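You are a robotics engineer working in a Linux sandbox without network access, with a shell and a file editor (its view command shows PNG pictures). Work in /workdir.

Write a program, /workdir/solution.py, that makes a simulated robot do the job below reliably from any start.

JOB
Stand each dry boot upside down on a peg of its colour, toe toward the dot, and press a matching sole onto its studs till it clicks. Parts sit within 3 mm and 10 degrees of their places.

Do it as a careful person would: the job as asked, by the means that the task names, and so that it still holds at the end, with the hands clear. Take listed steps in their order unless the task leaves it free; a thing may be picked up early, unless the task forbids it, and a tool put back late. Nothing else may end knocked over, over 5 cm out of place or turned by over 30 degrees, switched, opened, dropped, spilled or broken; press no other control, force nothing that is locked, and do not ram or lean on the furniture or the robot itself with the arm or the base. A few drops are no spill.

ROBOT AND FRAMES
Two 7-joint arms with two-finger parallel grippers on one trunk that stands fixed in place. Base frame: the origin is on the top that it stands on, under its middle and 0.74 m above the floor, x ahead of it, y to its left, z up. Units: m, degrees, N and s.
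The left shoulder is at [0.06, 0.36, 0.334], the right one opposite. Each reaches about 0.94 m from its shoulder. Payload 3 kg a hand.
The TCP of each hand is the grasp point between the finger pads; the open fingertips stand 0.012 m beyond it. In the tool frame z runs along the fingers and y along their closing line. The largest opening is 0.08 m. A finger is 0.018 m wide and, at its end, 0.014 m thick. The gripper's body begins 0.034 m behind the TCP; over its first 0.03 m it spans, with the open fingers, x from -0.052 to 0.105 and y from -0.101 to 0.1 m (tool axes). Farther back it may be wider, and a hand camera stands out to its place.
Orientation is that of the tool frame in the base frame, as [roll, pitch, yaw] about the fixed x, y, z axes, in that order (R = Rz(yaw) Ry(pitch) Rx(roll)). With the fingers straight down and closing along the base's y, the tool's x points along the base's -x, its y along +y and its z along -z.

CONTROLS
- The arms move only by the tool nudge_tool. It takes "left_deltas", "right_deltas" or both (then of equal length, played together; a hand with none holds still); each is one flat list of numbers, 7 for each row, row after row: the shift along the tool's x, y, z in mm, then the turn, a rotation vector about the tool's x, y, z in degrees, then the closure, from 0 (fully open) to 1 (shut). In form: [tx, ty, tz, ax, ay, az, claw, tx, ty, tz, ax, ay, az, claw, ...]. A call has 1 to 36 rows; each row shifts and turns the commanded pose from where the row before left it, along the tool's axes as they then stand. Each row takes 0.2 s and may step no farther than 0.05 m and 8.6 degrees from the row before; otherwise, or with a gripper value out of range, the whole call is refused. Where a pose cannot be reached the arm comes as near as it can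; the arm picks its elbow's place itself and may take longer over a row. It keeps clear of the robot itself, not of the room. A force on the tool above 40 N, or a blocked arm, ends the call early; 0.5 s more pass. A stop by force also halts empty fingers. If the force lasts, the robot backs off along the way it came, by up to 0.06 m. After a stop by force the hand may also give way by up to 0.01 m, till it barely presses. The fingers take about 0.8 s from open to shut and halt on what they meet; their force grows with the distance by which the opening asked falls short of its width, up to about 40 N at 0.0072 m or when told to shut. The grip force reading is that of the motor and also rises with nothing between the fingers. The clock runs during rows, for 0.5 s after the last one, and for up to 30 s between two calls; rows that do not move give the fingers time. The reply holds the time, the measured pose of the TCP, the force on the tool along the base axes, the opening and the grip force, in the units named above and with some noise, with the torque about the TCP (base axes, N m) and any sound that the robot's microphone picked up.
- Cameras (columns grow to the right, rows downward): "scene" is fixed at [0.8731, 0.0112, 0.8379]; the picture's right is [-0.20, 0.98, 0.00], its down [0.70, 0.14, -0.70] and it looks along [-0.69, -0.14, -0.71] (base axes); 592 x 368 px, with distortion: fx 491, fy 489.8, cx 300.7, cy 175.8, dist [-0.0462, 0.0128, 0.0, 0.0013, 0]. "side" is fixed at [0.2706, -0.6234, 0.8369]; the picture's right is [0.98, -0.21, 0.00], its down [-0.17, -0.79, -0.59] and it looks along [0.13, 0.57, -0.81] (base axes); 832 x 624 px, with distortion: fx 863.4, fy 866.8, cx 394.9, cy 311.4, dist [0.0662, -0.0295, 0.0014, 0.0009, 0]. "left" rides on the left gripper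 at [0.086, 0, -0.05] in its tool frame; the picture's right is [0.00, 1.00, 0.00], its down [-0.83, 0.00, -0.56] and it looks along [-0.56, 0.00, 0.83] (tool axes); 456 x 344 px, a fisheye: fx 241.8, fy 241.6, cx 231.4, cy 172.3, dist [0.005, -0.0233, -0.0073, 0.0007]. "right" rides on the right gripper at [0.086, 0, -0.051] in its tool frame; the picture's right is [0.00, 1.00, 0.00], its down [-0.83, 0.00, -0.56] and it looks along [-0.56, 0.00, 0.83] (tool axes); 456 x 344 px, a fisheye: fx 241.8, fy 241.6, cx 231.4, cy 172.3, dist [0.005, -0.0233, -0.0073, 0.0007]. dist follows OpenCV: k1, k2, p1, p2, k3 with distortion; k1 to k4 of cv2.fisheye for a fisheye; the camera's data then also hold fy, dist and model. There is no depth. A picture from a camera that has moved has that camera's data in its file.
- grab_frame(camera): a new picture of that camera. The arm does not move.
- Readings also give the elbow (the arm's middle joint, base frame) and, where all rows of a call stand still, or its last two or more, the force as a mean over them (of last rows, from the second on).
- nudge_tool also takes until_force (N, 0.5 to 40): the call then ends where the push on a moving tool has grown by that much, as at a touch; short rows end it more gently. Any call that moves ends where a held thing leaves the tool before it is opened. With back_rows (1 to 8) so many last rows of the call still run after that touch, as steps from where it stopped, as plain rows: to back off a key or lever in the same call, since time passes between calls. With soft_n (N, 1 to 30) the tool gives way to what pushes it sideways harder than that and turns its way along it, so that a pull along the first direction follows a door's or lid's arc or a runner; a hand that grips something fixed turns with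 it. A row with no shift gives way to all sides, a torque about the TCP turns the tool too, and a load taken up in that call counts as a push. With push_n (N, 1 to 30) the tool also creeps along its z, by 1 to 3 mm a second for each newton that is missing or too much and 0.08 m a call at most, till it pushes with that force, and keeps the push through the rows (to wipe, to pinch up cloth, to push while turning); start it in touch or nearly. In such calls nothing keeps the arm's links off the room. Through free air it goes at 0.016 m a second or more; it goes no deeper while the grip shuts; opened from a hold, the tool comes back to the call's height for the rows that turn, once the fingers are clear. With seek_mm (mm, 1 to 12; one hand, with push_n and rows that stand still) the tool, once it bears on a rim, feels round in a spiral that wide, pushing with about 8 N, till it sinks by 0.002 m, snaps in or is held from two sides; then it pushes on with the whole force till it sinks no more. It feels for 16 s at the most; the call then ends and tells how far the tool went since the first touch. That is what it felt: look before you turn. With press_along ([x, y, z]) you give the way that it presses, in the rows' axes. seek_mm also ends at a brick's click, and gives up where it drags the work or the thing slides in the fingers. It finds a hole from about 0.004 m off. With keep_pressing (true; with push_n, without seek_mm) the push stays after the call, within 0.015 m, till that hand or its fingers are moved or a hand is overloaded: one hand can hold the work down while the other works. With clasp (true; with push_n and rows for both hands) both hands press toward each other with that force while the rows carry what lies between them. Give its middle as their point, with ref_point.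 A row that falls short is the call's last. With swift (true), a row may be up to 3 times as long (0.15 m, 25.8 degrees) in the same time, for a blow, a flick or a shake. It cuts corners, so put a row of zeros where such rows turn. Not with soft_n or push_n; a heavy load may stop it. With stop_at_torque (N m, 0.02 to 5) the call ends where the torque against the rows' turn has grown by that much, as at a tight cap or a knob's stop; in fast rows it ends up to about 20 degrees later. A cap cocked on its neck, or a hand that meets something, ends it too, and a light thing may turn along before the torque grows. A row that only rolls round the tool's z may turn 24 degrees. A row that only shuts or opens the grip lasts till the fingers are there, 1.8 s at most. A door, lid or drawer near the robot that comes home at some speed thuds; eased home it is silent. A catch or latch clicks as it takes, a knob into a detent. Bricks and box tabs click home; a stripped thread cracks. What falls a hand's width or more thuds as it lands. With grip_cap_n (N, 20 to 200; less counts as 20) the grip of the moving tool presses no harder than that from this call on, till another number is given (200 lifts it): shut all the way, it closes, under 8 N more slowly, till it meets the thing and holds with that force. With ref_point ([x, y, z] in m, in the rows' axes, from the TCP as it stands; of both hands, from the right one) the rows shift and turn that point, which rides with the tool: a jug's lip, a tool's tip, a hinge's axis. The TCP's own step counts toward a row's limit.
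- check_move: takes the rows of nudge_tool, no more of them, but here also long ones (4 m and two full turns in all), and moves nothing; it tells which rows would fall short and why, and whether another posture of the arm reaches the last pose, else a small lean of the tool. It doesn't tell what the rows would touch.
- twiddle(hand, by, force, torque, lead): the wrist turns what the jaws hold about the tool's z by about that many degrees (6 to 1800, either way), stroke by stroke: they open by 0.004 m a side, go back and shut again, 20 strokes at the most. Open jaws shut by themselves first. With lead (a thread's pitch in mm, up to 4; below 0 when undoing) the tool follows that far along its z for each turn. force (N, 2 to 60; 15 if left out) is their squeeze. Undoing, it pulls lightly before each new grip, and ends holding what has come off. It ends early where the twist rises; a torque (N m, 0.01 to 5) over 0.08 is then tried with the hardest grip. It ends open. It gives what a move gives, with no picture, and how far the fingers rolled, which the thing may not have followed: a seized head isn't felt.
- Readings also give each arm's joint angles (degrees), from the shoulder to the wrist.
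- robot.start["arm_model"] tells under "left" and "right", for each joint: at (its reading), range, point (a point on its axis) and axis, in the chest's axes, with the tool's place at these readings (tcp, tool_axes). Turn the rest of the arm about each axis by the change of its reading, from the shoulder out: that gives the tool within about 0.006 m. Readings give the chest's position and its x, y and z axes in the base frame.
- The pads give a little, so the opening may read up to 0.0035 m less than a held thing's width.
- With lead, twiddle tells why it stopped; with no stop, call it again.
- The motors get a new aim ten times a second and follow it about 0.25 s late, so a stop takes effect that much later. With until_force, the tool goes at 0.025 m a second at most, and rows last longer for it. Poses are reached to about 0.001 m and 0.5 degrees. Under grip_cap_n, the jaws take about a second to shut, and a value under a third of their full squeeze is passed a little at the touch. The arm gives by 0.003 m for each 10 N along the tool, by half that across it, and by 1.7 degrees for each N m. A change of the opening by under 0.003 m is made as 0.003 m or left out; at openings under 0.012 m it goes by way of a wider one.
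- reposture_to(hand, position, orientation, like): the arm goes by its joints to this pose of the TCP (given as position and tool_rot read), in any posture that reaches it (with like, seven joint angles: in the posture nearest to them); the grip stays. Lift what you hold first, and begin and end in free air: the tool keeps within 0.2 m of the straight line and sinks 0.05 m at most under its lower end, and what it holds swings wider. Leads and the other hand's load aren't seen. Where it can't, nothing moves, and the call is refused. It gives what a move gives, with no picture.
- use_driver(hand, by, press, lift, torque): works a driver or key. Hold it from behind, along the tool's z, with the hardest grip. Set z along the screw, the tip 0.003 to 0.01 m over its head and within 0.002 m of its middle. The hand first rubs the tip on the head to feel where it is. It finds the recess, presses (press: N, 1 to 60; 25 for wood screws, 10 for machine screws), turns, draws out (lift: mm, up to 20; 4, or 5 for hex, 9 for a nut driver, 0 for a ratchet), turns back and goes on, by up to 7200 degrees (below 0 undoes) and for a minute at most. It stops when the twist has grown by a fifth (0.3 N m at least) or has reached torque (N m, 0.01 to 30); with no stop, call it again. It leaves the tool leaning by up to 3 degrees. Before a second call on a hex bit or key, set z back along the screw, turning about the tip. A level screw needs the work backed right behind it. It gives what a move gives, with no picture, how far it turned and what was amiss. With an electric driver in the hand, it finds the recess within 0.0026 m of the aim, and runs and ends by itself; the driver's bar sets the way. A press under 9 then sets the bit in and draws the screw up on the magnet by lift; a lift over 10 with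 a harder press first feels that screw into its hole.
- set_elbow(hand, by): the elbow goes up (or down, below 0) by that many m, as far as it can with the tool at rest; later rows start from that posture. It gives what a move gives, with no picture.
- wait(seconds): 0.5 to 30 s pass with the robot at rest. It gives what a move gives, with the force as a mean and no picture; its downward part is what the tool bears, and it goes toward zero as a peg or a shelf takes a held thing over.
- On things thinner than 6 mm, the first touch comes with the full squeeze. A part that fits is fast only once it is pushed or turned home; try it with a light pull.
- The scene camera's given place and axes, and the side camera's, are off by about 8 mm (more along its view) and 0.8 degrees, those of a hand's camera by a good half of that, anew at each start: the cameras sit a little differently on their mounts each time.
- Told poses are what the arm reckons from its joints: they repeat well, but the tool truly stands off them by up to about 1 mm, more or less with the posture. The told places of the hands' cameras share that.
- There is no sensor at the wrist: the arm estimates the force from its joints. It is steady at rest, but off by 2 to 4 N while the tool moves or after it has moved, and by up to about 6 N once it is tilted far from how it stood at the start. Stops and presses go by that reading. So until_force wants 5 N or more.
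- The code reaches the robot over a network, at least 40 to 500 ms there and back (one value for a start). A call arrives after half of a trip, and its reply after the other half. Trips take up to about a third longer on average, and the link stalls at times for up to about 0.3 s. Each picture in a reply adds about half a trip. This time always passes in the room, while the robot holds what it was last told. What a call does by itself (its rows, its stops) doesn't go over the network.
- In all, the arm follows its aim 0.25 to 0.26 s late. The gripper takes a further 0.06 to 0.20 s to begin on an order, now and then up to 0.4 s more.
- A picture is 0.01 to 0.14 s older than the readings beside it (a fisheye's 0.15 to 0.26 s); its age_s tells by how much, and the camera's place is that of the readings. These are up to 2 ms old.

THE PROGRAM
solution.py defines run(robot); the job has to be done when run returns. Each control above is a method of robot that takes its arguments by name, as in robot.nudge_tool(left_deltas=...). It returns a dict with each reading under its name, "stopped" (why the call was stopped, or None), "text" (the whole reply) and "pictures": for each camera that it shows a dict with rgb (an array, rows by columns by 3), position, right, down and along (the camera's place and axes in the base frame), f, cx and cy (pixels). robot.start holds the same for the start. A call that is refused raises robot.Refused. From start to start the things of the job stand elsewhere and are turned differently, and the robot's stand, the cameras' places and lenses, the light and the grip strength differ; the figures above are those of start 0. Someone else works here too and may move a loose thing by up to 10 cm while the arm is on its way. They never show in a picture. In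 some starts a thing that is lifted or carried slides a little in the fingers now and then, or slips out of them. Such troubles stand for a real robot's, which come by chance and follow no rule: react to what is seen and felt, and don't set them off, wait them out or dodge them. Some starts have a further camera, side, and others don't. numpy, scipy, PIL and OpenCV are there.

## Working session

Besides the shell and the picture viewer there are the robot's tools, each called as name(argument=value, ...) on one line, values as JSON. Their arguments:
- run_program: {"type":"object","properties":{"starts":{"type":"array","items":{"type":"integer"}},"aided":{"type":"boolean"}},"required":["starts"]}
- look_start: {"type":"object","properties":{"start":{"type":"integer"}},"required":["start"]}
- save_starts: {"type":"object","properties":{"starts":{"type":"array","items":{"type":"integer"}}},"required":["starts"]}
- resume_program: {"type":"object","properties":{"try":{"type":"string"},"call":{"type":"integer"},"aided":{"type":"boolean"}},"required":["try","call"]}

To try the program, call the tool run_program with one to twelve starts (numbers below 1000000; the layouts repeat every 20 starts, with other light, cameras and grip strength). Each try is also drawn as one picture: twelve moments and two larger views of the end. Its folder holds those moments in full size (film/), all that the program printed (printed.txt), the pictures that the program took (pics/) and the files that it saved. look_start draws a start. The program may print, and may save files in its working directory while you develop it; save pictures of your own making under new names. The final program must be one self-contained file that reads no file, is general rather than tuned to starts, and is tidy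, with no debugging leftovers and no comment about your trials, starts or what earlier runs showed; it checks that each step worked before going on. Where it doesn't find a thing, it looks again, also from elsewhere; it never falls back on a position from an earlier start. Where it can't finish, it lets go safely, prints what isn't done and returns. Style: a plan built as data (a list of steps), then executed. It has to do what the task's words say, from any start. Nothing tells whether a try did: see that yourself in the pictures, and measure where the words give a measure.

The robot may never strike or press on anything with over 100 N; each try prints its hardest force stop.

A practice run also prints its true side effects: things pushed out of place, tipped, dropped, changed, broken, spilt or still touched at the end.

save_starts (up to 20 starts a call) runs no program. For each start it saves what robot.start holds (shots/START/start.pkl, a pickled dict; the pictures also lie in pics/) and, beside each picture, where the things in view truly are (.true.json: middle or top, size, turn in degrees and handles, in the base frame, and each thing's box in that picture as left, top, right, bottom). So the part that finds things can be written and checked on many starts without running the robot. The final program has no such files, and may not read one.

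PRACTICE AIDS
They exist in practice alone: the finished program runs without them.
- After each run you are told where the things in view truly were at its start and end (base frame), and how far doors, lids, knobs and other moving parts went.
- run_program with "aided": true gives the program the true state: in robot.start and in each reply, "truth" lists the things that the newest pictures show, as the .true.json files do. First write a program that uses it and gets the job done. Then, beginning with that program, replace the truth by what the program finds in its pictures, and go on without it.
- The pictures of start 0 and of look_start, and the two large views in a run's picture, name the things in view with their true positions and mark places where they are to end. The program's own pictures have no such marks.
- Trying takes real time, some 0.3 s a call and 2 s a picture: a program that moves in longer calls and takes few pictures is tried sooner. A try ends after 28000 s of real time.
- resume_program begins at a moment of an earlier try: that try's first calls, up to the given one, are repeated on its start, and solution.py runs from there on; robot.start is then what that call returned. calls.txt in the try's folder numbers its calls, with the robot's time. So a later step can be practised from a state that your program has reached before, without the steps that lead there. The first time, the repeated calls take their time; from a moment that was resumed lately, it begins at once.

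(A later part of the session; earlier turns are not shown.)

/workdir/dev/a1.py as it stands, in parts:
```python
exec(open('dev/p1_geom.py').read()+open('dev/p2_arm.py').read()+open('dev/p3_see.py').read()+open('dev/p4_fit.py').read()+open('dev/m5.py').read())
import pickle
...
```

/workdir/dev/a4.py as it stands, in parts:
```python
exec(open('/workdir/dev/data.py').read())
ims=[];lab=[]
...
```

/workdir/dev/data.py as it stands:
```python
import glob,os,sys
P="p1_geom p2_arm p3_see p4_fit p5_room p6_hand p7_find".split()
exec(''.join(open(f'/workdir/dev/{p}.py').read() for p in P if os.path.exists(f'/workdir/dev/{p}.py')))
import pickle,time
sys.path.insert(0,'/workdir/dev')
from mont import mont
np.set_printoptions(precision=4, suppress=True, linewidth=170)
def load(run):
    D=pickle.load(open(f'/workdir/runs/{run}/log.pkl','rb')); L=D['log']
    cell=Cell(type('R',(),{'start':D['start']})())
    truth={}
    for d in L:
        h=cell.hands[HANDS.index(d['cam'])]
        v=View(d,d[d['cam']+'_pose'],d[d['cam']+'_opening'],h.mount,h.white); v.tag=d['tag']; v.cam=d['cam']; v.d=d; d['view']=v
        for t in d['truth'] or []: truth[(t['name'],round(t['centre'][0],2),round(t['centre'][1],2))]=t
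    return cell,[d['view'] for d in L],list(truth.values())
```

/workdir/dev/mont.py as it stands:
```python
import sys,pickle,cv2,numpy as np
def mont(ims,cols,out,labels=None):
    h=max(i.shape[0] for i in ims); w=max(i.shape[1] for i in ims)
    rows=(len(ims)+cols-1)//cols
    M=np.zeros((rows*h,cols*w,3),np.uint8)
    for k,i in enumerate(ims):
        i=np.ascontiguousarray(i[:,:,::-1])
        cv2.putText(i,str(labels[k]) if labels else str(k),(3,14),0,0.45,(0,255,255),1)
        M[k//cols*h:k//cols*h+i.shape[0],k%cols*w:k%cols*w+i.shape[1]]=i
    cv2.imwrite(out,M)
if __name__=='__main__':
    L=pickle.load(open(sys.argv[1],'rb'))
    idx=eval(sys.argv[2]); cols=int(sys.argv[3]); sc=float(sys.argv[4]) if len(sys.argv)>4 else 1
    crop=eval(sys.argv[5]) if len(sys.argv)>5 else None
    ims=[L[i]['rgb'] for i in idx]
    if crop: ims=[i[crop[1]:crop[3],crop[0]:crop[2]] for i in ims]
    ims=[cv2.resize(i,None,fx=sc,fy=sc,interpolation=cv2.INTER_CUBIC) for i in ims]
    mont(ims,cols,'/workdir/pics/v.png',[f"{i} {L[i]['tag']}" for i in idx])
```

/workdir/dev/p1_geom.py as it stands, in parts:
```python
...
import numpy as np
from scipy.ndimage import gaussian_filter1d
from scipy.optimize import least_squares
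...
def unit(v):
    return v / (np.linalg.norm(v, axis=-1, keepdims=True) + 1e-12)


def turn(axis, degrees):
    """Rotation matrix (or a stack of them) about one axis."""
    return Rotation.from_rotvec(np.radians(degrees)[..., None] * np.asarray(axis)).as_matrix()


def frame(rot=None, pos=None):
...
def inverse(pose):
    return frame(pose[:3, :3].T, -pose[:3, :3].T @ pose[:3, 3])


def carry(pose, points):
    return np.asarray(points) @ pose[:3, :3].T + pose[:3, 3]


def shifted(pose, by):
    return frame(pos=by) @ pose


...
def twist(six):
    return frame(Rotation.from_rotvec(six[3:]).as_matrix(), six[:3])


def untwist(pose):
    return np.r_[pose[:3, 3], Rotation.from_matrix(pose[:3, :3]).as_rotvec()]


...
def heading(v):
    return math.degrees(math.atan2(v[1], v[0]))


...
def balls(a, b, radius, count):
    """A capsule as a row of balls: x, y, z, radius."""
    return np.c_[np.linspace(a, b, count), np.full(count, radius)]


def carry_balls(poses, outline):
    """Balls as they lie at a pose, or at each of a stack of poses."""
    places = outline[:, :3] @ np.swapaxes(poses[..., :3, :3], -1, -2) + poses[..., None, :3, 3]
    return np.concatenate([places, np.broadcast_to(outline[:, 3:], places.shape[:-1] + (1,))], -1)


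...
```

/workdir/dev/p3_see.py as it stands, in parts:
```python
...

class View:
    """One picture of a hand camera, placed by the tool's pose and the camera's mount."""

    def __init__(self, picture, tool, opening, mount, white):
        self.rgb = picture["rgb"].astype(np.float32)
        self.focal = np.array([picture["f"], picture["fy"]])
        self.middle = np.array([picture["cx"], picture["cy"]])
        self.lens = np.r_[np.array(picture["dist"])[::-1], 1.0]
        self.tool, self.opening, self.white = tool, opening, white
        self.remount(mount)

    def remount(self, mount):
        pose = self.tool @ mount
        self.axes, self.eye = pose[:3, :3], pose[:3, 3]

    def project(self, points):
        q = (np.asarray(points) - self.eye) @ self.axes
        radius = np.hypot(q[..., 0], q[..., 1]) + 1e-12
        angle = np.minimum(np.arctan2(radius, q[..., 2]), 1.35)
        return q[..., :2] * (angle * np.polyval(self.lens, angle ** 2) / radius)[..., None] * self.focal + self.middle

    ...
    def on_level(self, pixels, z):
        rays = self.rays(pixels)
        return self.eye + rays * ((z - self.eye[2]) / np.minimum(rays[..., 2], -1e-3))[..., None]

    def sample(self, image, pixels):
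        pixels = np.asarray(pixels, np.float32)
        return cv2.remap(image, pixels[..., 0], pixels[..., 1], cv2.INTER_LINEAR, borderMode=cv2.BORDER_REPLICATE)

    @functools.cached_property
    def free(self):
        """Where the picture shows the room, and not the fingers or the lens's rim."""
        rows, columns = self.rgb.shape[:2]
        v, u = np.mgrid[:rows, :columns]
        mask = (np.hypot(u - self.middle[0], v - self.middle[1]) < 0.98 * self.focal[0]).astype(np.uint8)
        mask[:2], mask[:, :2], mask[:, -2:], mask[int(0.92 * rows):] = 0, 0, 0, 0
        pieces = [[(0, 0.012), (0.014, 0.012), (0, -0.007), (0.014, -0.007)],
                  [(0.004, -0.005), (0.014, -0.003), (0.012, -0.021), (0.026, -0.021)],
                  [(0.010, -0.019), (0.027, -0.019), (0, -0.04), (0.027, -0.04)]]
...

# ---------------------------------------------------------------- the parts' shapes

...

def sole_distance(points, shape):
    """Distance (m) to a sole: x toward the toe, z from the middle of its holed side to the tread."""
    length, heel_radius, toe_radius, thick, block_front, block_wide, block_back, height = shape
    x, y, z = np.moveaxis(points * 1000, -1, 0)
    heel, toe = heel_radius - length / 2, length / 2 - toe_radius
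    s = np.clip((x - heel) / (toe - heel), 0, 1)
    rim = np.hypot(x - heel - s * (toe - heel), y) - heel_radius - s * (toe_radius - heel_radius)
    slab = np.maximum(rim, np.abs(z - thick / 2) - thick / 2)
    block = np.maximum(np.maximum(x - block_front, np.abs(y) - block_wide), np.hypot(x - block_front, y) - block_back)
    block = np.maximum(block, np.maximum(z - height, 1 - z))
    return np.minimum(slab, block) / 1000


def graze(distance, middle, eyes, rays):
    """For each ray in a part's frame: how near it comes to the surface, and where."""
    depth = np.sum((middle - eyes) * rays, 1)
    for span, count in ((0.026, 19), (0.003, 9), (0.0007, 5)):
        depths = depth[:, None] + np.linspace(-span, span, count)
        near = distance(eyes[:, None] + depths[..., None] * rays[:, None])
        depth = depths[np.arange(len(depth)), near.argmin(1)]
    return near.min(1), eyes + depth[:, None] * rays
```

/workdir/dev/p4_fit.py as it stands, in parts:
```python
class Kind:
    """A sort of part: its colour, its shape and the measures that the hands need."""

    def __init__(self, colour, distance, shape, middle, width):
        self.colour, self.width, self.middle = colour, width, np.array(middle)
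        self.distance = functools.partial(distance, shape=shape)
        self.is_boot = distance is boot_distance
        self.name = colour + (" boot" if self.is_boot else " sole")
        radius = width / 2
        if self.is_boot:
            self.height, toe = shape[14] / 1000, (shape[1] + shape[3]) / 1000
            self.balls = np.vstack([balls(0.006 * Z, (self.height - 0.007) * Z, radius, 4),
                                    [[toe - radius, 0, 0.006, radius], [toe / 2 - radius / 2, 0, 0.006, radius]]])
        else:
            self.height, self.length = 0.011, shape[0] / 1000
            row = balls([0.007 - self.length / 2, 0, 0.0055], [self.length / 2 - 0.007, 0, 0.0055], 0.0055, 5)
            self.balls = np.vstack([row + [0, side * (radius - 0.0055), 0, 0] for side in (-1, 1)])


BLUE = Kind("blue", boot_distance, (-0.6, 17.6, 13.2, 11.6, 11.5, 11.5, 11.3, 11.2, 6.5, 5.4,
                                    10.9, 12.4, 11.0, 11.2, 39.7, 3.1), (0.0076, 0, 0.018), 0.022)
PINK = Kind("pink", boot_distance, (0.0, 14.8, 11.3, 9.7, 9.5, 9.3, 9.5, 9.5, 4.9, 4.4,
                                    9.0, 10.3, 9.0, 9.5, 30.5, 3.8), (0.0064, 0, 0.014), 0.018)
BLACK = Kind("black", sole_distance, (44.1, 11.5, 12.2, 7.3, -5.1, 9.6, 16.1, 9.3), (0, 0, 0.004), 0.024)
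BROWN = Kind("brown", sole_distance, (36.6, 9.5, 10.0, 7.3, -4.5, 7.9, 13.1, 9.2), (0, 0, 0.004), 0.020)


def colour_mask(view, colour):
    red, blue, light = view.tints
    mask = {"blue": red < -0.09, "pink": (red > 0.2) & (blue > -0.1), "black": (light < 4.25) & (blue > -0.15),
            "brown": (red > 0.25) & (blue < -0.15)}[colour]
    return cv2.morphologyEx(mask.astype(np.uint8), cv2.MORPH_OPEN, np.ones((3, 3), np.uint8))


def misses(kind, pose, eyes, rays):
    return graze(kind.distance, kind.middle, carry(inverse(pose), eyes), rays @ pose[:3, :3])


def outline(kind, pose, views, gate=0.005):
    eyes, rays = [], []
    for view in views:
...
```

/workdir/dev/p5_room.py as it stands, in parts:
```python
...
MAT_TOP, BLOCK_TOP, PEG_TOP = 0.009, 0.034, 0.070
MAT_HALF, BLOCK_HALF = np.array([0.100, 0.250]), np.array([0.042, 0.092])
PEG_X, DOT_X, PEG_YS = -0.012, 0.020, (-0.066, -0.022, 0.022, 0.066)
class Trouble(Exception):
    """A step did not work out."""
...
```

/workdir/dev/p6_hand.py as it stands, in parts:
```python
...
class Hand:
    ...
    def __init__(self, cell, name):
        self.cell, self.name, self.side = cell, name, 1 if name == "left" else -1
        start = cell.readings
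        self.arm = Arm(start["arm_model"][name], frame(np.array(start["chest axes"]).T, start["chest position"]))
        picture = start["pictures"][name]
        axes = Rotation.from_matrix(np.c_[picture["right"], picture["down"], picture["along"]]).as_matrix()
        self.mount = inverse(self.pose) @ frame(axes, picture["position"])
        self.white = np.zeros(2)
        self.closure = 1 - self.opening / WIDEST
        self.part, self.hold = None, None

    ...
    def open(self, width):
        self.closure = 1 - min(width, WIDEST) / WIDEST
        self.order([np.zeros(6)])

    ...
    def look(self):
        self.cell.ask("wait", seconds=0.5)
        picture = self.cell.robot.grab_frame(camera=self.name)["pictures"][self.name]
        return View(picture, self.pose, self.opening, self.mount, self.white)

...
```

View /workdir/pics/v.png

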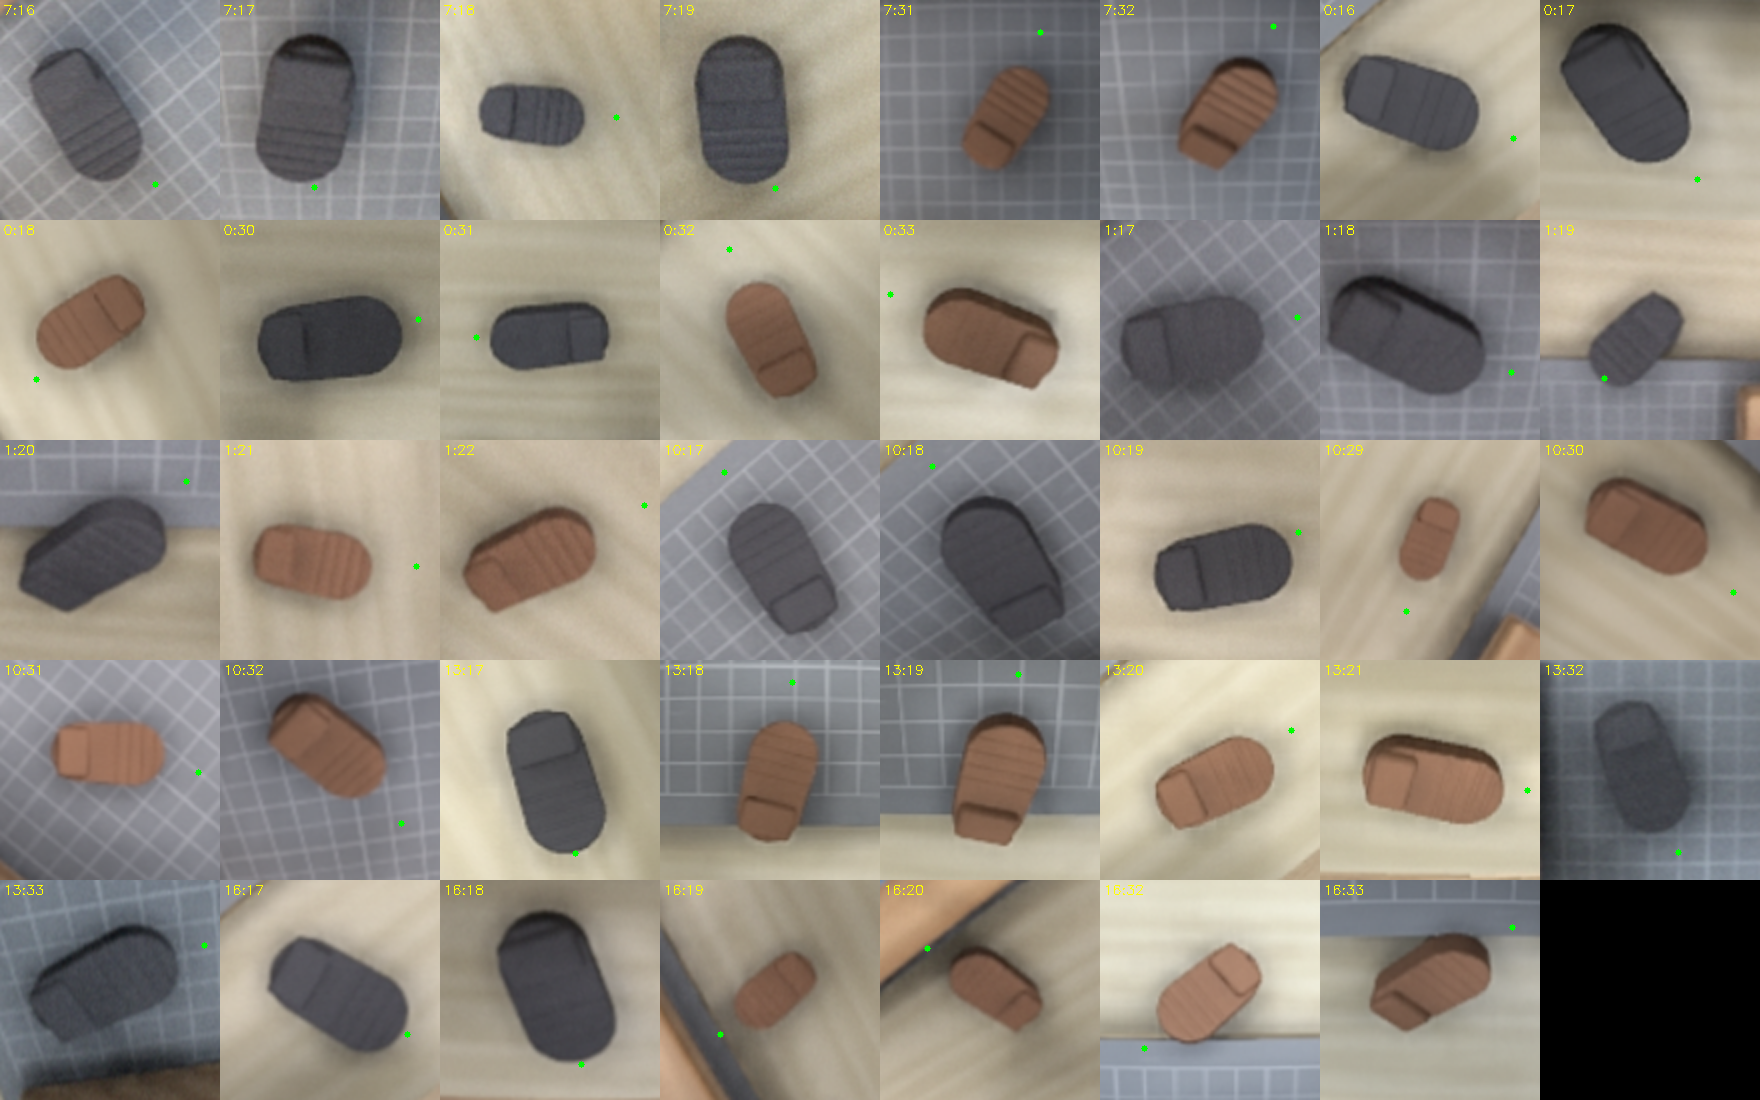

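```bash
cd /workdir; cp dev/p3_see.py dev/old_p3.py; cp dev/p4_fit.py dev/old_p4.py; python3 - <<'E'
s=open('dev/p3_see.py').read()
i=s.index('    @functools.cached_property\n    def tints'); 
head=s[:i]
head=head.replace('''    def __init__(self, picture, tool, opening, mount, white):''','''    def __init__(self, picture, tool, opening, camera):''')
head=head.replace('''        self.tool, self.opening, self.white = tool, opening, white
        self.remount(mount)

    def remount(self, mount):
        pose = self.tool @ mount
        self.axes, self.eye = pose[:3, :3], pose[:3, 3]
''','''        self.tool, self.opening, self.camera = tool, opening, camera
        logs = np.log(cv2.GaussianBlur(self.rgb, (0, 0), 0.8) + 4)
        self.raw_tint, self.light = logs[..., ::2] - logs[..., 1:2], logs.mean(-1)

    @property
    def axes(self):
        return self.tool[:3, :3] @ self.camera.mount[:3, :3]

    @property
    def eye(self):
        return carry(self.tool, self.camera.mount[:3, 3])

    @property
    def tint(self):
        """Log red over green and log blue over green, against the mat's."""
        return self.raw_tint - self.camera.white

    def pixel_size(self, point):
        return np.linalg.norm(point - self.eye) / self.focal[0]
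''')
head=head.replace('''class View:''','''TINTS = {"mat": (0, 0), "wood": (0.27, -0.35), "blue": (-0.15, 0.07), "pink": (0.38, 0.10),
         "black": (0.04, 0.02), "brown": (0.39, -0.305)}


class Camera:
    """Where a hand's camera sits in the tool's frame, and the tint that the grey mat has in it."""

    def __init__(self, mount):
        self.mount, self.told_mount, self.white = mount, mount, np.zeros(2, np.float32)


def ramp(value, low, high):
    return np.clip((value - low) / (high - low), 0, 1)


class View:''')
head=head.replace('''    def sample(self, image, pixels):
        pixels = np.asarray(pixels, np.float32)
        return cv2.remap(image, pixels[..., 0], pixels[..., 1], cv2.INTER_LINEAR, borderMode=cv2.BORDER_REPLICATE)

''','')
head=head.replace('''def ramp(''','''def sample(image, pixels):
    """The image's values at a table of pixels; nought outside it."""
    pixels = np.asarray(pixels, np.float32)
    return cv2.remap(image, pixels[..., 0], pixels[..., 1], cv2.INTER_LINEAR)


def ramp(''')
head+='''    def sees(self, points):
        return sample(self.free, self.project(points).reshape(1, -1, 2))[0] > 0

    def likeness(self, colour, dark=None):
        """From 0 to 1, how much each pixel has a colour; dark is the log brightness of black."""
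        red, blue = np.moveaxis(self.tint, -1, 0)
        if colour == "blue":
            return ramp(-red, 0.03, 0.12) * ramp(blue, -0.14, -0.02)
        if colour == "pink":
            return ramp(red, 0.10, 0.28) * ramp(blue, -0.20, -0.02)
        if colour == "brown":
            return ramp(red, 0.16, 0.32) * ramp(red + blue, -0.07, 0.04) * ramp(-blue, 0.06, 0.20)
        if colour == "wood":
            return ramp(red, 0.12, 0.22) * ramp(-blue, 0.18, 0.28)
        if colour == "mark":
            return ramp(blue, -0.32, 0.0)
        if colour == "mat":
            return ramp(-np.abs(red), -0.08, -0.04) * ramp(-np.abs(blue), -0.12, -0.03)
        return (ramp(dark - self.light, -0.45, 0) * ramp(blue, -0.14, -0.02) * ramp(-red, -0.2, -0.1)
                * ramp(red, -0.09, -0.03) * (0.4 + 0.6 * ramp(red, -0.01, 0.04)))

    def edges(self, likeness, pixels, outward, reach):
        """Near each pixel, along outward: where a thing of the likeness ends, and whether that was seen well."""
        steps = np.arange(-reach - 4, reach + 4.1, 0.5)
        lines = pixels[:, None] + steps[:, None] * outward[:, None]
        like = sample(likeness.astype(np.float32), lines)
        colours = np.log(sample(self.rgb, lines) + 4)
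        colours = colours - 0.6 * colours.mean(-1, keepdims=True)
        drop = convolve1d(like, np.r_[-np.ones(7), 0, np.ones(7)] / 7, axis=1)
        sharp = np.linalg.norm(gaussian_filter1d(colours, 1.8, axis=1, order=1), axis=-1)
        merit = np.maximum(drop, 0) * np.sqrt(sharp) * np.exp(-0.5 * (steps / (1.2 * reach)) ** 2) * (np.abs(steps) <= reach)
        best = merit.argmax(1)
        pixels = pixels + steps[best, None] * outward
        seen = (drop[np.arange(len(best)), best] > 0.12) & (np.abs(steps[best]) < reach)
        lines = pixels[:, None] + np.linspace(-3, 3, 25)[:, None] * outward[:, None]
        colours = sample(self.rgb, lines)
        colours = colours - 0.6 * colours.mean(-1, keepdims=True)
        inside, outside = colours[:, :4].mean(1), colours[:, -4:].mean(1)
        contrast = np.linalg.norm(inside - outside, axis=1)
        share = np.einsum("nsc,nc->ns", colours - outside[:, None], inside - outside) / (contrast[:, None] ** 2 + 1e-6)
        pixels = pixels + (0.25 * ramp(share, 0.25, 0.75).sum(1) - 3.125)[:, None] * outward
        return pixels, seen & (contrast > 4) & (sample(self.free, lines).min(1) > 0)

    def disc_edges(self, likeness, centre, radius, reach):
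        """Pixels on the rim of a level disc."""
        angles = np.linspace(0, 2 * np.pi, 28, endpoint=False)
        rim = self.project(centre + radius * np.c_[np.cos(angles), np.sin(angles), 0 * angles])
        outward = unit(np.roll(rim, 1, 0) - np.roll(rim, -1, 0))[:, ::-1] * [1, -1]
        outward *= np.sign(np.sum(outward * (rim - rim.mean(0))))
        pixels, seen = self.edges(likeness, rim, outward, max(2, round(reach / self.pixel_size(centre))))
        return pixels[seen]


'''
head=head.replace('''TINTS = {"mat": (0, 0), "wood": (0.27, -0.35), "blue": (-0.15, 0.07), "pink": (0.38, 0.10),
         "black": (0.04, 0.02), "brown": (0.39, -0.305)}


''','')
open('dev/p3_see.py','w').write(head)
old=s[s.index('# ---------------------------------------------------------------- the parts\' shapes'):]
boot=old[:old.index('def sole_distance')]
graze=old[old.index('def graze'):]
open('dev/p4_fit.py','w').write(boot+'''def sole_distance(points, shape):
    """Distance (m) to a sole: x toward the toe, z from the middle of its holed side to the tread."""
    length, heel_radius, toe_radius, thick, block_back, block_front, block_wide, height = shape
    x, y, z = np.moveaxis(points * 1000, -1, 0)
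    heel, toe = heel_radius - length / 2, length / 2 - toe_radius
    s = np.clip((x - heel) / (toe - heel), 0, 1)
    rim = np.hypot(x - heel - s * (toe - heel), y) - heel_radius - s * (toe_radius - heel_radius)
    slab = np.maximum(rim, np.abs(z - thick / 2) - thick / 2)
    block = np.maximum(np.maximum(x - block_front, block_back - x), np.abs(y) - block_wide)
    return np.minimum(slab, np.maximum(block, np.maximum(z - height, 2 - z))) / 1000


'''+graze.rstrip()+'''


class Kind:
    """A sort of part: its colour, its shape, and the x of its two studs or holes."""

    def __init__(self, colour, distance, shape, width, joints):
        self.colour, self.width, self.joints = colour, width, np.array(joints)
        self.distance = functools.partial(distance, shape=shape)
        self.is_boot = distance is boot_distance
        self.name = colour + (" boot" if self.is_boot else " sole")
        grid = np.mgrid[-24:32:0.8, -14:14:0.8, -1:42:0.8].reshape(3, -1).T / 1000
        depth = self.distance(grid)
        self.middle = grid[depth < 0].mean(0)
        skin = grid[np.abs(depth) < 0.0006]
        skin = skin - self.distance(skin)[:, None] * self.normals(skin)
        radius = width / 2
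        if self.is_boot:
            self.height, toe = shape[14] / 1000, (shape[1] + shape[3]) / 1000
            pieces = skin[:, 2] < 0.65 * width, skin[:, 0] < radius
            self.balls = np.vstack([balls(0.006 * Z, (self.height - 0.007) * Z, radius, 4),
                                    balls([radius / 2, 0, 0.006], [toe - radius, 0, 0.006], radius, 2)])
        else:
            self.height, end = shape[7] / 1000, shape[0] / 2000 - 0.007
            pieces = skin[:, 2] < shape[3] / 1000 + 0.0001, skin[:, 0] < shape[5] / 1000
            self.balls = np.vstack([balls([-end, y, 0.0055], [end, y, 0.0055], 0.0055, 5)
                                    for y in (radius - 0.0055, 0.0055 - radius)])
        ways = unit(np.random.default_rng(0).normal(size=(3, 400)).T)
        self.hulls = [skin[piece][np.unique((skin[piece] @ ways.T).argmax(0))] for piece in pieces]

    def normals(self, points):
        nudge = 2e-4 * np.eye(3)
        return unit(self.distance(points[:, None] + nudge) - self.distance(points[:, None] - nudge))

    def lowest(self, pose):
        return carry(pose, np.vstack(self.hulls))[:, 2].min()

    def silhouette(self, pose, view):
        mask = np.zeros(view.light.shape, np.uint8)
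        for hull in self.hulls:
            corners = np.round(16 * view.project(carry(pose, hull))).astype(np.int32)
            cv2.fillConvexPoly(mask, cv2.convexHull(corners), 1, shift=4)
        return mask


BLUE = Kind("blue", boot_distance, (-0.6, 17.6, 13.2, 11.6, 11.5, 11.5, 11.3, 11.2, 6.5, 5.4,
                                    10.9, 12.4, 11.0, 11.2, 39.7, 3.1), 0.022, (-0.0033, 0.0182))
PINK = Kind("pink", boot_distance, (0.0, 14.8, 11.3, 9.7, 9.5, 9.3, 9.5, 9.5, 4.9, 4.4,
                                    9.0, 10.3, 9.0, 9.5, 30.5, 3.8), 0.018, (-0.0027, 0.0151))
BLACK = Kind("black", sole_distance, (44.1, 11.5, 12.2, 7.3, -19.0, -8.0, 8.5, 11.0), 0.024, (-0.0117, 0.0097))
BROWN = Kind("brown", sole_distance, (36.6, 9.5, 10.0, 7.3, -15.8, -6.6, 7.0, 11.0), 0.020, (-0.0097, 0.0081))
KINDS = BLUE, PINK, BLACK, BROWN
BOOT_FOR = {"blue": BLUE, "pink": PINK}
SOLE_FOR = {"blue": BLACK, "pink": BROWN}


def edge_rays(kind, pose, views, reach):
    """Eyes and rays of the edges found near the outline that the part has at a pose, and how many were sought."""
    eyes, rays, sought = [np.zeros((0, 3))], [np.zeros((0, 3))], 0
    for view in views:
        mask = kind.silhouette(pose, view)
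        inner = (mask * view.free) > 0
        if inner.sum() < 30:
            continue
        line = max(cv2.findContours(mask, cv2.RETR_EXTERNAL, cv2.CHAIN_APPROX_NONE)[0], key=len)[:, 0]
        line = gaussian_filter1d(line.astype(float), 1.5, axis=0, mode="wrap")
        outward = unit(np.roll(line, -2, 0) - np.roll(line, 2, 0))[:, ::-1] * [-1, 1]
        every = 1 + len(line) // 130
        line, outward = line[::every], outward[::every]
        likeness = view.likeness(kind.colour, np.percentile(view.light[inner], 60))
        pixels, seen = view.edges(likeness, line, outward, max(2, round(reach / view.pixel_size(pose[:3, 3]))))
        rays.append(view.rays(pixels[seen]))
        eyes.append(np.tile(view.eye, (seen.sum(), 1)))
        sought += (sample(view.free, (line + 3 * outward)[None]) * sample(view.free, (line - 3 * outward)[None]) > 0).sum()
    return np.vstack(eyes), np.vstack(rays), sought


def fit(kind, prior, spread, views, reach=0.004):
    """The pose whose outline lies on the edges, and how well (0 to 1).

    spread is the prior's, in mm and degrees along and about the part's axes. Blur makes a part seem
    a little fatter or thinner, which is fitted along."""
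    stiffness = np.diag(1 / np.r_[np.array(spread[:3]) / 1000, np.radians(spread[3:]), 0.0002] ** 2)
    pose, fatter = prior, 0.0
    for reach, scales in ((reach, (reach, reach / 2, 0.0015)), (0.0025, (0.0015, 0.001, 0.0007)), (0.0015, (0.0007, 0.0005, 0.0005))):
        eyes, rays, sought = edge_rays(kind, pose, views, reach)
        if len(rays) < 12:
            return pose, 0.0
        for scale in scales:
            miss, points = graze(kind.distance, kind.middle, carry(inverse(pose), eyes), rays @ pose[:3, :3])
            miss, normals = miss - fatter, kind.normals(points)
            slope = -np.c_[normals, np.cross(points, normals), np.ones(len(miss))]
            weight = 1 / (1 + (miss / scale) ** 2) ** 2 / 0.0007 ** 2
            pull = slope.T @ (weight * miss) + stiffness @ np.r_[untwist(inverse(prior) @ pose), fatter]
            step = -np.linalg.solve(slope.T @ (weight[:, None] * slope) + stiffness, pull)
            pose, fatter = pose @ twist(step[:6]), fatter + step[6]
    grain = 0.0002 + 0.001 * np.linalg.norm(eyes - pose[:3, 3], axis=1)
    return pose, np.sum(1 / (1 + (miss / grain) ** 2)) / max(sought, len(miss))


''')
s=open('dev/p1_geom.py').read().replace('import gaussian_filter1d','import convolve1d, gaussian_filter1d'); open('dev/p1_geom.py','w').write(s)
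s=open('dev/p6_hand.py').read()
s=s.replace('''        self.mount = inverse(self.pose) @ frame(axes, picture["position"])
        self.white = np.zeros(2)
''','''        self.camera = Camera(inverse(self.pose) @ frame(axes, picture["position"]))
''').replace('self.opening, self.mount, self.white)','self.opening, self.camera)')
open('dev/p6_hand.py','w').write(s)
s=open('dev/data.py').read().replace('h.mount,h.white','h.camera'); open('dev/data.py','w').write(s)
E
cat > dev/p7_find.py <<'E'
# ---------------------------------------------------------------- finding the mat, the block and its marks

PLAN_CORNER, PLAN_GRAIN, PLAN_SIZE = np.array([0.0, -0.55]), 0.002, (320, 550)
DOT_RADIUS, RING_RADIUS = 0.005, 0.008
MARKS = [(np.array([x, y, 0]), radius) for x, radius in ((DOT_X, DOT_RADIUS), (PEG_X, RING_RADIUS)) for y in PEG_YS]


def balance(camera, views):
    """Take the mat, the one big bluish thing before the robot, for the camera's grey."""
    tints = []
    for view in views:
        pixels = view.project(np.mgrid[0.16:0.5:0.005, -0.3:0.3:0.005, MAT_TOP:1].reshape(3, -1).T)[None]
        tints.append(sample(view.raw_tint, pixels)[0][sample(view.free, pixels)[0] > 0])
    tints = np.vstack(tints)
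    camera.white = np.median(tints[tints[:, 1] > np.percentile(tints[:, 1], 85) - 0.05], 0)


def ground_plan(views, colour, z):
    """Seen from above, how much each place at a height has a colour, as a mean over the views."""
    grid = np.mgrid[:PLAN_SIZE[0], :PLAN_SIZE[1]].transpose(1, 2, 0) * PLAN_GRAIN + PLAN_CORNER
    grid = np.dstack([grid, np.full(PLAN_SIZE, z)])
    total, count = 0, 1e-3
    for view in views:
        pixels = view.project(grid)
        weight = sample(view.free, pixels) / np.sum((grid - view.eye) ** 2, -1) ** 2
        total, count = total + weight * sample(view.likeness(colour), pixels), count + weight
    return (total / count).astype(np.float32)


def on_plan(plan, points):
    return sample(plan, (points[..., 1::-1] - PLAN_CORNER[::-1]) / PLAN_GRAIN)


def best_overlay(layers, pose):
    """The level pose near a given one at which weighted points score highest on their plans, and that score."""
    steps = np.mgrid[-3:4, -3:4, -3:4].reshape(3, -1).T
    for size in (0.004, 0.0015, 0.0005):
        poses = np.array([shifted(pose, [size * x, size * y, 0]) @ frame(turn(Z, 300 * size * yaw)) for x, y, yaw in steps])
        score = sum(on_plan(plan, carry_balls(poses, points)) @ points[:, 3] for plan, points in layers)
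        pose = poses[score.argmax()]
    return pose, score.max()


def border(half):
    """Points just within a rectangle's sides, weighing 1 in all, and just without, weighing -1."""
    corners = np.array([[1, 1, 0], [1, -1, 0], [-1, -1, 0], [-1, 1, 0], [1, 1, 0]])
    return np.vstack([balls(a * np.r_[half + out, 0], b * np.r_[half + out, 0], -np.sign(out) / 160, 20)
                      for out in (-0.004, -0.0015, 0.0015, 0.004) for a, b in zip(corners, corners[1:])])


def rectangle(plan, half, z):
    """The middle and the turn at which a rectangle best fills a patch of the plan, with y along its length."""
    size = int(2.4 * half.max() / PLAN_GRAIN) | 1
    offsets = (np.mgrid[:size, :size].transpose(1, 2, 0) - size // 2) * PLAN_GRAIN
    found = []
    for yaw in range(-90, 90, 5):
        beyond = (np.abs(offsets @ turn(Z, yaw)[:2, :2]) - half).max(-1)
        inside, around = beyond < 0, (beyond > 0) & (beyond < 0.02)
        score = cv2.filter2D(plan, -1, (inside / inside.sum() - around / around.sum()).astype(np.float32), borderType=cv2.BORDER_CONSTANT)
        place = np.array(np.unravel_index(score.argmax(), score.shape)) * PLAN_GRAIN + PLAN_CORNER
        found.append((score.max(), frame(turn(Z, yaw), np.r_[place, z])))
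    return max(found, key=lambda option: option[0])[1]


def find_mat(views):
    plan = np.maximum(ground_plan(views, "mat", MAT_TOP), ground_plan(views, "blue", MAT_TOP))
    pose, score = best_overlay([(plan, border(MAT_HALF))], rectangle(plan, MAT_HALF, MAT_TOP))
    if score < 0.3:
        raise Trouble("the mat was not found")
    return pose


def find_block(views):
    """The block's frame and the colours of its pegs."""
    wood, blue, pink = (ground_plan(views, colour, BLOCK_TOP) for colour in ("wood", "blue", "pink"))
    rough = rectangle(wood, BLOCK_HALF, BLOCK_TOP)
    ring = [(0, 0, 0), (1, 0, 0), (-1, 0, 0), (0, 1, 0), (0, -1, 0)]
    spots = np.array([np.r_[centre + 0.6 * radius * np.array(way), 1 / 20] for centre, radius in MARKS for way in ring])
    pose, score = max((best_overlay([(wood, border(BLOCK_HALF)), (np.maximum(blue, pink), spots)], rough @ frame(turn(Z, yaw)))
                       for yaw in (0, 180)), key=lambda option: option[1])
    bluer = on_plan(blue - pink, carry(pose, spots[:, :3]).reshape(2, 4, 5).transpose(1, 0, 2).reshape(4, 10, 3) if False else
                    carry(pose, spots[:, :3]).reshape(2, 4, 5, 3).transpose(1, 0, 2, 3).reshape(4, 10, 3)).mean(1)
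    if score < 0.55 or np.abs(bluer).min() < 0.03:
        raise Trouble("the peg block was not found")
    return pose, ["blue" if value > 0 else "pink" for value in bluer]


def fit_marks(block, views, marks=MARKS, camera=None, yaw_spread=5.0):
    """Fit the block's frame, and the camera's mount if one is given, to the rims of the dots and rings.

    Returns the frame and, for each mark, the share of its rim that lies where it should."""
    start, values = block, np.zeros(11)
    spread = np.r_[0.01, 0.01, 0.001 if camera else 0.0004, math.radians(yaw_spread), 0.0003, [0.005] * 3, [0.01] * 3]
    free = 11 if camera else 5

    def place(values):
        if camera:
            camera.mount = camera.told_mount @ twist(values[5:])
        return shifted(start, values[:3]) @ twist([0, 0, 0, 0, 0, values[3]])

    def misses(values, rims):
        block = place(values)
        return np.concatenate([np.linalg.norm(view.on_level(pixels, block[2, 3]) - carry(block, centres), axis=1) - radii - values[4]
                               for view, pixels, centres, radii, _ in rims])

    likenesses = [view.likeness("mark") for view in views]
    for reach, scale in ((0.007, 0.002), (0.004, 0.001), (0.002, 0.0004), (0.0012, 0.0003)):
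        rims = []
        for view, likeness in zip(views, likenesses):
            found = [view.disc_edges(likeness, carry(block, centre), radius, reach) for centre, radius in marks]
            index = np.repeat(np.arange(len(marks)), [len(pixels) for pixels in found])
            rims.append((view, np.vstack(found), np.array([mark[0] for mark in marks])[index],
                         np.array([mark[1] for mark in marks])[index], index))
        if sum(len(rim[1]) for rim in rims) < 12:
            return start, np.zeros(len(marks))

        def residuals(some):
            miss = misses(np.r_[some, values[free:]], rims) / scale
            return np.r_[miss / np.sqrt(1 + miss ** 2), some / spread[:free]]

        values[:free] = least_squares(residuals, values[:free], x_scale=spread[:free], max_nfev=20).x
        block = place(values)
    fitting = np.abs(misses(values, rims)) < 0.0006
    return block, np.bincount(np.concatenate([rim[4] for rim in rims]), fitting, len(marks)) / (28 * len(views))


E
sed -i 's/    bluer = on_plan(blue - pink, carry(pose, spots\[:, :3\]).reshape(2, 4, 5).transpose(1, 0, 2).reshape(4, 10, 3) if False else/    bluer = on_plan(blue - pink,/' dev/p7_find.py
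cat > dev/a5.py <<'E'
exec(open('/workdir/dev/data.py').read())
out={}
for n in (7,0,1,10,13,16):
    cell,V,T=load(f'010_start{n}')
    blk=np.array([t for t in T if t['name']=='peg block'][0]['centre'])
    S=[v for v in V if v.tag=='survey']; t0=time.time()
    for h in cell.hands: balance(h.camera,[v for v in S if v.cam==h.name])
    mat=find_mat(S); B,col=find_block(S)
    print(n,blk,'white',[h.camera.white.round(2) for h in cell.hands],'mat',mat[:2,3]-[0.048,0]-blk[:2],round(heading(mat[:,0]),1),'block',B[:2,3]-blk[:2],round(heading(B[:,0]),1),col,round(time.time()-t0,1))
    for h in cell.hands:
        t0=time.time()
        b,sh=fit_marks(B,[v for v in V if v.tag=='cal' and v.cam==h.name],camera=h.camera)
        x=untwist(inverse(h.camera.told_mount)@h.camera.mount)
        print('   ',h.name,((b[:3,3]-np.r_[blk[:2],BLOCK_TOP])*1000).round(2),round(heading(b[:,0]),2),sh.round(2),(x[:3]*1000).round(1),np.degrees(x[3:]).round(2),round(time.time()-t0,1))
    mat=find_mat(S); print('    mat',mat[:2,3]-[0.048,0]-blk[:2],round(heading(mat[:,0]),1))
    out[n]=dict(cams=[(h.camera.mount,h.camera.white) for h in cell.hands],mat=mat,block=b,col=col)
pickle.dump(out,open('dev/cal10.pkl','wb'))
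E
python3 dev/a5.py
```

```text
7 [ 0.227 -0.1    0.04 ] white [array([-0.05,  0.09], dtype=float32), array([-0.04,  0.08], dtype=float32)] mat [-0.002   0.0095] -0.6 block [-0.001   0.0085] -0.8 ['blue', 'blue', 'pink', 'pink'] 2.7
    left [ 0.14 -0.67 -0.6 ] -0.1 [0.99 1.   1.   1.   0.77 0.74 0.73 0.73] [ -5.3  -2.8 -15.1] [-0.29  0.01  0.66] 1.8
    right [2.56 5.15 3.85] -0.09 [0.3  0.3  0.3  0.29 0.3  0.29 0.26 0.24] [ 0.1 -0.2 -3.3] [ 0.12  0.55 -0.11] 1.7
    mat [0.     0.0055] -0.1
0 [ 0.227 -0.05   0.04 ] white [array([-0.05,  0.06], dtype=float32), array([-0.03,  0.06], dtype=float32)] mat [-0.0005  0.002 ] 0.3 block [0.009 0.002] 180.0 ['pink', 'pink', 'blue', 'blue'] 2.5
    left [ 8.08 -0.06  1.06] -179.46 [0.25 0.3  0.26 0.26 0.18 0.17 0.19 0.19] [-1.7 -0.1  2.8] [-0.05  0.56 -0.01] 2.0
    right [8.11 0.5  0.98] 179.83 [0.25 0.27 0.25 0.24 0.18 0.18 0.19 0.19] [ 3.1  3.7 -3. ] [ 0.11 -0.1   0.11] 1.9
    mat [-0.0015  0.002 ] 0.0
1 [ 0.327 -0.05   0.04 ] white [array([-0.02,  0.1 ], dtype=float32), array([-0.  ,  0.07], dtype=float32)] mat [-0.002   0.0065] -0.3 block [-0.001  0.006] 0.0 ['blue', 'blue', 'pink', 'pink'] 3.2
    left [-0.36  0.25 -0.23] -0.02 [1.   0.99 1.   1.   0.79 0.8  0.78 0.75] [ 2.2 -2.4  1. ] [-0.38  0.19  0.11] 1.7
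    right [2.93 4.99 0.52] -0.21 [0.16 0.16 0.16 0.16 0.19 0.17 0.18 0.11] [-1.9 -3.3  3.1] [0.39 0.5  0.04] 1.4
    mat [ 0.001  -0.0005] 0.0
10 [0.177 0.05  0.04 ] white [array([0.  , 0.05], dtype=float32), array([-0.01,  0.05], dtype=float32)] mat [ 0.0015 -0.0015] 0.0 block [0.007 0.001] -0.0 ['blue', 'blue', 'pink', 'pink'] 3.0
    left [-0.21  0.11  0.38] -0.14 [1.   1.   1.   1.   0.78 0.78 0.72 0.73] [ 0.1  5.5 -6.1] [0.14 0.18 0.33] 1.7
    right [ 0.22 -0.    0.61] -0.13 [1.   1.   1.   1.   0.77 0.81 0.77 0.78] [-4.4 -5.7 -2.1] [0.06 0.18 0.31] 1.1
    mat [-0.0005 -0.    ] 0.0
13 [0.227 0.1   0.04 ] white [array([-0.08,  0.08], dtype=float32), array([-0.03,  0.03], dtype=float32)] mat [-0.0005 -0.    ] 0.0 block [0.0045 0.0035] 0.4 ['blue', 'blue', 'pink', 'pink'] 3.1
    left [ 0.48 -0.53 -0.01] 0.04 [1.   1.   1.   1.   0.78 0.78 0.76 0.76] [ 2.7 -0.9 -5.2] [-0.72 -0.09  0.07] 1.3
    right [0.16 0.02 0.83] 0.13 [1.   1.   0.99 1.   0.75 0.81 0.78 0.75] [-1.6 -3.7  5.1] [-0.2  -0.06 -0.44] 1.6
    mat [-0.0005 -0.    ] 0.0
16 [0.227 0.05  0.04 ] white [array([-0.06,  0.09], dtype=float32), array([-0.01,  0.07], dtype=float32)] mat [ 0.0015 -0.0015] 0.3 block [ 0.0025 -0.0005] 0.3 ['blue', 'blue', 'pink', 'pink'] 2.8
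    left [-0.33  0.75  0.06] -0.33 [1.   1.   1.   1.   0.77 0.78 0.77 0.76] [ 0.9 -0.  -3. ] [-0.04 -0.36  0.5 ] 1.3
    right [0.17 0.16 0.3 ] 0.16 [1.   1.   1.   1.   0.77 0.81 0.77 0.76] [-2.8 -2.8  6.1] [-0.7   0.13 -0.73] 1.3
    mat [-0.0005  0.0005] 0.0
```

```bash
cd /workdir; python3 - <<'E'
s=open('dev/p7_find.py').read()
i=s.index('def find_block'); j=s.index('def fit_marks')
s=s[:i]+'''def rough_blocks(views):
    """The two frames, half a turn apart, that the block may have."""
    wood, blue, pink = (ground_plan(views, colour, BLOCK_TOP) for colour in ("wood", "blue", "pink"))
    marked = cv2.GaussianBlur(np.maximum(blue, pink), (0, 0), 1.5)
    spots = np.array([np.r_[centre, 0.25] for centre, _ in MARKS])
    pose, score = best_overlay([(wood, border(BLOCK_HALF)), (marked, spots)], rectangle(wood, BLOCK_HALF, BLOCK_TOP))
    if score < 0.3:
        raise Trouble("the peg block was not found")
    return [pose, pose @ frame(turn(Z, 180), (PEG_X + DOT_X) * X)]


def peg_colours(block, views):
    dots = carry(block, [[DOT_X, y, 0] for y in PEG_YS])
    bluer = sum(sample(view.likeness("blue") - view.likeness("pink"), view.project(dots)[None])[0] for view in views)
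    return ["blue" if value > 0 else "pink" for value in bluer]


def strongest(view, likeness, centre, reach):
    """The middle of the strongest spot within reach of a level place."""
    offsets = np.mgrid[-24:25, -24:25, 0:1][..., 0].transpose(1, 2, 0) * 0.001
    patch = cv2.GaussianBlur(sample(likeness, view.project(centre + offsets)), (0, 0), 4)
    patch = patch * (np.linalg.norm(offsets, axis=-1) < reach)
    return centre + offsets.reshape(-1, 3)[patch.argmax()] if patch.max() > 0.15 else centre


'''+s[j:]
s=s.replace('''    for reach, scale in ((0.007, 0.002), (0.004, 0.001), (0.002, 0.0004), (0.0012, 0.0003)):
        rims = []
        for view, likeness in zip(views, likenesses):
            found = [view.disc_edges(likeness, carry(block, centre), radius, reach) for centre, radius in marks]
''','''    for reach, scale in ((0.004, 0.006), (0.004, 0.0015), (0.002, 0.0004), (0.0012, 0.0003)):
        rims = []
        for view, likeness in zip(views, likenesses):
            centres = [carry(block, centre) for centre, _ in marks]
            if camera and scale > 0.005:
                coloured = np.maximum(view.likeness("blue"), view.likeness("pink"))
                centres = [strongest(view, coloured, centre, 0.017) for centre in centres]
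            found = [view.disc_edges(likeness, centre, mark[1], reach) for centre, mark in zip(centres, marks)]
''')
s=s.replace("[0.005] * 3, [0.01] * 3]","[0.006] * 3, [0.01] * 3]")
open('dev/p7_find.py','w').write(s)
E
cat > dev/a5.py <<'E'
exec(open('/workdir/dev/data.py').read())
out={}
for n in (7,0,1,10,13,16):
    cell,V,T=load(f'010_start{n}')
    blk=np.array([t for t in T if t['name']=='peg block'][0]['centre'])
    S=[v for v in V if v.tag=='survey']; t0=time.time()
    for h in cell.hands: balance(h.camera,[v for v in S if v.cam==h.name])
    mat=find_mat(S); BB=rough_blocks(S); B=BB[0]
    print(n,blk,'mat',mat[:2,3]-[0.048,0]-blk[:2],round(heading(mat[:,0]),1),'block',B[:2,3]-blk[:2],round(heading(B[:,0]),1),round(time.time()-t0,1))
    for h in cell.hands:
        C=[v for v in V if v.tag=='cal' and v.cam==h.name]; res=[]
        for B in BB:
            t0=time.time(); h.camera.mount=h.camera.told_mount
            b,sh=fit_marks(B,C,camera=h.camera)
            x=untwist(inverse(h.camera.told_mount)@h.camera.mount); res.append((sh.mean(),b,h.camera.mount))
            print('   ',h.name,((b[:3,3]-np.r_[blk[:2],BLOCK_TOP])*1000).round(2),round(heading(b[:,0]),2),sh.round(2),(x[:3]*1000).round(1),np.degrees(x[3:]).round(2),round(time.time()-t0,1))
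        _,b,h.camera.mount=max(res,key=lambda r:r[0])
    mat=find_mat(S); print('    mat',mat[:2,3]-[0.048,0]-blk[:2],round(heading(mat[:,0]),1),peg_colours(b,C))
    out[n]=dict(cams=[(h.camera.mount,h.camera.white) for h in cell.hands],mat=mat,block=b,col=peg_colours(b,C))
pickle.dump(out,open('dev/cal10.pkl','wb'))
E
python3 dev/a5.py
```

```text
7 [ 0.227 -0.1    0.04 ] mat [-0.002   0.0095] -0.6 block [-0.001   0.0075] 0.0 2.3
    left [ 0.14 -0.68 -0.59] -0.08 [0.99 1.   1.   1.   0.77 0.74 0.73 0.73] [ -5.4  -2.8 -15.1] [-0.29  0.02  0.65] 1.7
    left [ 8.14 -0.91 -0.3 ] -179.54 [0.29 0.26 0.27 0.26 0.18 0.18 0.18 0.18] [ -3.3  -0.6 -15. ] [-0.36  0.02  0.1 ] 1.4
    right [ 0.02 -0.01  0.49] 0.29 [1.   1.   1.   0.98 0.77 0.79 0.73 0.74] [ 5.7 -1.5  0.1] [ 0.12  0.5  -0.49] 0.8
    right [11.06  0.5   0.92] 179.55 [0.29 0.23 0.21 0.29 0.19 0.19 0.19 0.2 ] [ 4.6 -2.5 -2.1] [-0.28  0.9   0.21] 1.2
    mat [-0.0005 -0.    ] -0.3 ['blue', 'blue', 'pink', 'pink']
0 [ 0.227 -0.05   0.04 ] mat [-0.0005  0.002 ] 0.3 block [0.001 0.002] -0.0 1.5
    left [ 0.11 -0.22  0.47] 0.35 [1.   1.   1.   1.   0.77 0.8  0.79 0.76] [-1.8 -3.9  3.2] [-0.23  0.66  0.12] 0.6
    left [ 8.1  -0.03  1.08] -179.46 [0.23 0.3  0.25 0.27 0.18 0.18 0.18 0.19] [-1.9 -0.2  2.9] [-0.05  0.54 -0.  ] 1.1
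    right [0.17 0.39 0.52] 0.16 [1.   1.   1.   1.   0.76 0.8  0.76 0.74] [ 5.8  2.4 -2.9] [ 0.01  0.07 -0.2 ] 0.7
    right [11.19  1.43  0.78] 179.76 [0.26 0.24 0.27 0.3  0.19 0.19 0.19 0.18] [ 5.3  2.1 -3.9] [-0.12  0.2   0.12] 2.0
    mat [-0.0005  0.0005] 0.0 ['blue', 'blue', 'pink', 'pink']
1 [ 0.327 -0.05   0.04 ] mat [-0.002   0.0065] -0.3 block [-0.001  0.006] 0.0 2.4
    left [-0.36  0.25 -0.23] -0.02 [1.   0.99 1.   1.   0.79 0.8  0.78 0.75] [ 2.2 -2.4  1. ] [-0.38  0.19  0.11] 1.2
    left [10.67  0.99 -0.12] -179.84 [0.25 0.24 0.29 0.27 0.18 0.19 0.19 0.19] [ 3.2 -3.1  0.1] [-0.62 -0.16 -0.1 ] 2.1
    right [ 0.03 -0.08 -0.21] -0.16 [0.94 1.   1.   1.   0.78 0.79 0.77 0.74] [ 3.6 -2.8  4.1] [0.31 0.66 0.  ] 1.2
    right [10.97  0.84 -0.07] 179.71 [0.24 0.26 0.24 0.28 0.19 0.19 0.2  0.18] [ 4.7 -3.7  2.7] [-0.02  0.29 -0.05] 2.1
    mat [-0.001   0.0005] 0.0 ['blue', 'blue', 'pink', 'pink']
10 [0.177 0.05  0.04 ] mat [ 0.0015 -0.0015] 0.0 block [0.0075 0.0045] -0.9 2.2
    left [-0.21  0.11  0.38] -0.15 [1.   1.   1.   1.   0.77 0.78 0.72 0.73] [ 0.1  5.5 -6.1] [0.14 0.18 0.34] 1.3
    left [10.99  0.08  0.51] -179.77 [0.27 0.26 0.26 0.29 0.2  0.19 0.2  0.18] [ 1.1  3.2 -6.6] [-0.6  -0.14 -0.12] 2.0
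    right [ 0.22 -0.    0.61] -0.14 [1.   1.   1.   1.   0.77 0.81 0.77 0.78] [-4.4 -5.7 -2.1] [0.06 0.17 0.31] 1.0
    right [11.41  0.22  0.76] -179.97 [0.27 0.26 0.24 0.29 0.18 0.19 0.2  0.2 ] [-3.  -7.  -2.9] [-0.37 -0.26  0.12] 2.0
    mat [-0.0005 -0.    ] 0.0 ['blue', 'blue', 'pink', 'pink']
13 [0.227 0.1   0.04 ] mat [-0.0005 -0.    ] 0.0 block [0.005 0.004] 0.0 2.2
    left [ 0.48 -0.53 -0.01] 0.05 [1.   1.   1.   1.   0.78 0.78 0.76 0.76] [ 2.7 -0.9 -5.2] [-0.72 -0.1   0.07] 1.3
    left [11.62 -0.59 -0.06] -179.92 [0.29 0.22 0.27 0.29 0.19 0.18 0.19 0.19] [ 2.5 -0.7 -6.9] [-0.72  0.    0.05] 2.0
    right [0.16 0.02 0.83] 0.14 [1.   1.   0.99 1.   0.75 0.81 0.78 0.75] [-1.6 -3.7  5.1] [-0.2  -0.06 -0.46] 1.4
    right [11.27  0.41  0.83] 179.79 [0.29 0.26 0.24 0.3  0.19 0.18 0.19 0.18] [-1.1 -3.8  4. ] [-0.26 -0.22 -0.19] 2.0
    mat [-0.0005 -0.    ] 0.0 ['blue', 'blue', 'pink', 'pink']
16 [0.227 0.05  0.04 ] mat [ 0.0015 -0.0015] 0.3 block [ 0.003 -0.   ] 0.0 2.2
    left [-0.33  0.75  0.06] -0.33 [1.   1.   1.   1.   0.77 0.78 0.77 0.76] [ 0.9 -0.  -3. ] [-0.05 -0.36  0.5 ] 1.1
    left [10.81  0.02 -0.07] -179.48 [0.29 0.21 0.27 0.28 0.18 0.18 0.19 0.2 ] [ 0.8 -0.9 -3.3] [-0.33 -0.35 -0.32] 1.6
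    right [0.17 0.16 0.3 ] 0.16 [1.   1.   1.   1.   0.77 0.81 0.77 0.76] [-2.8 -2.8  6.1] [-0.7   0.13 -0.73] 1.1
    right [11.33 -0.1  -0.13] 179.42 [0.31 0.28 0.23 0.3  0.18 0.18 0.19 0.19] [-1.6 -2.3  5.1] [-0.48 -0.26  0.04] 1.7
    mat [-0.0005  0.0005] 0.0 ['blue', 'blue', 'pink', 'pink']
```

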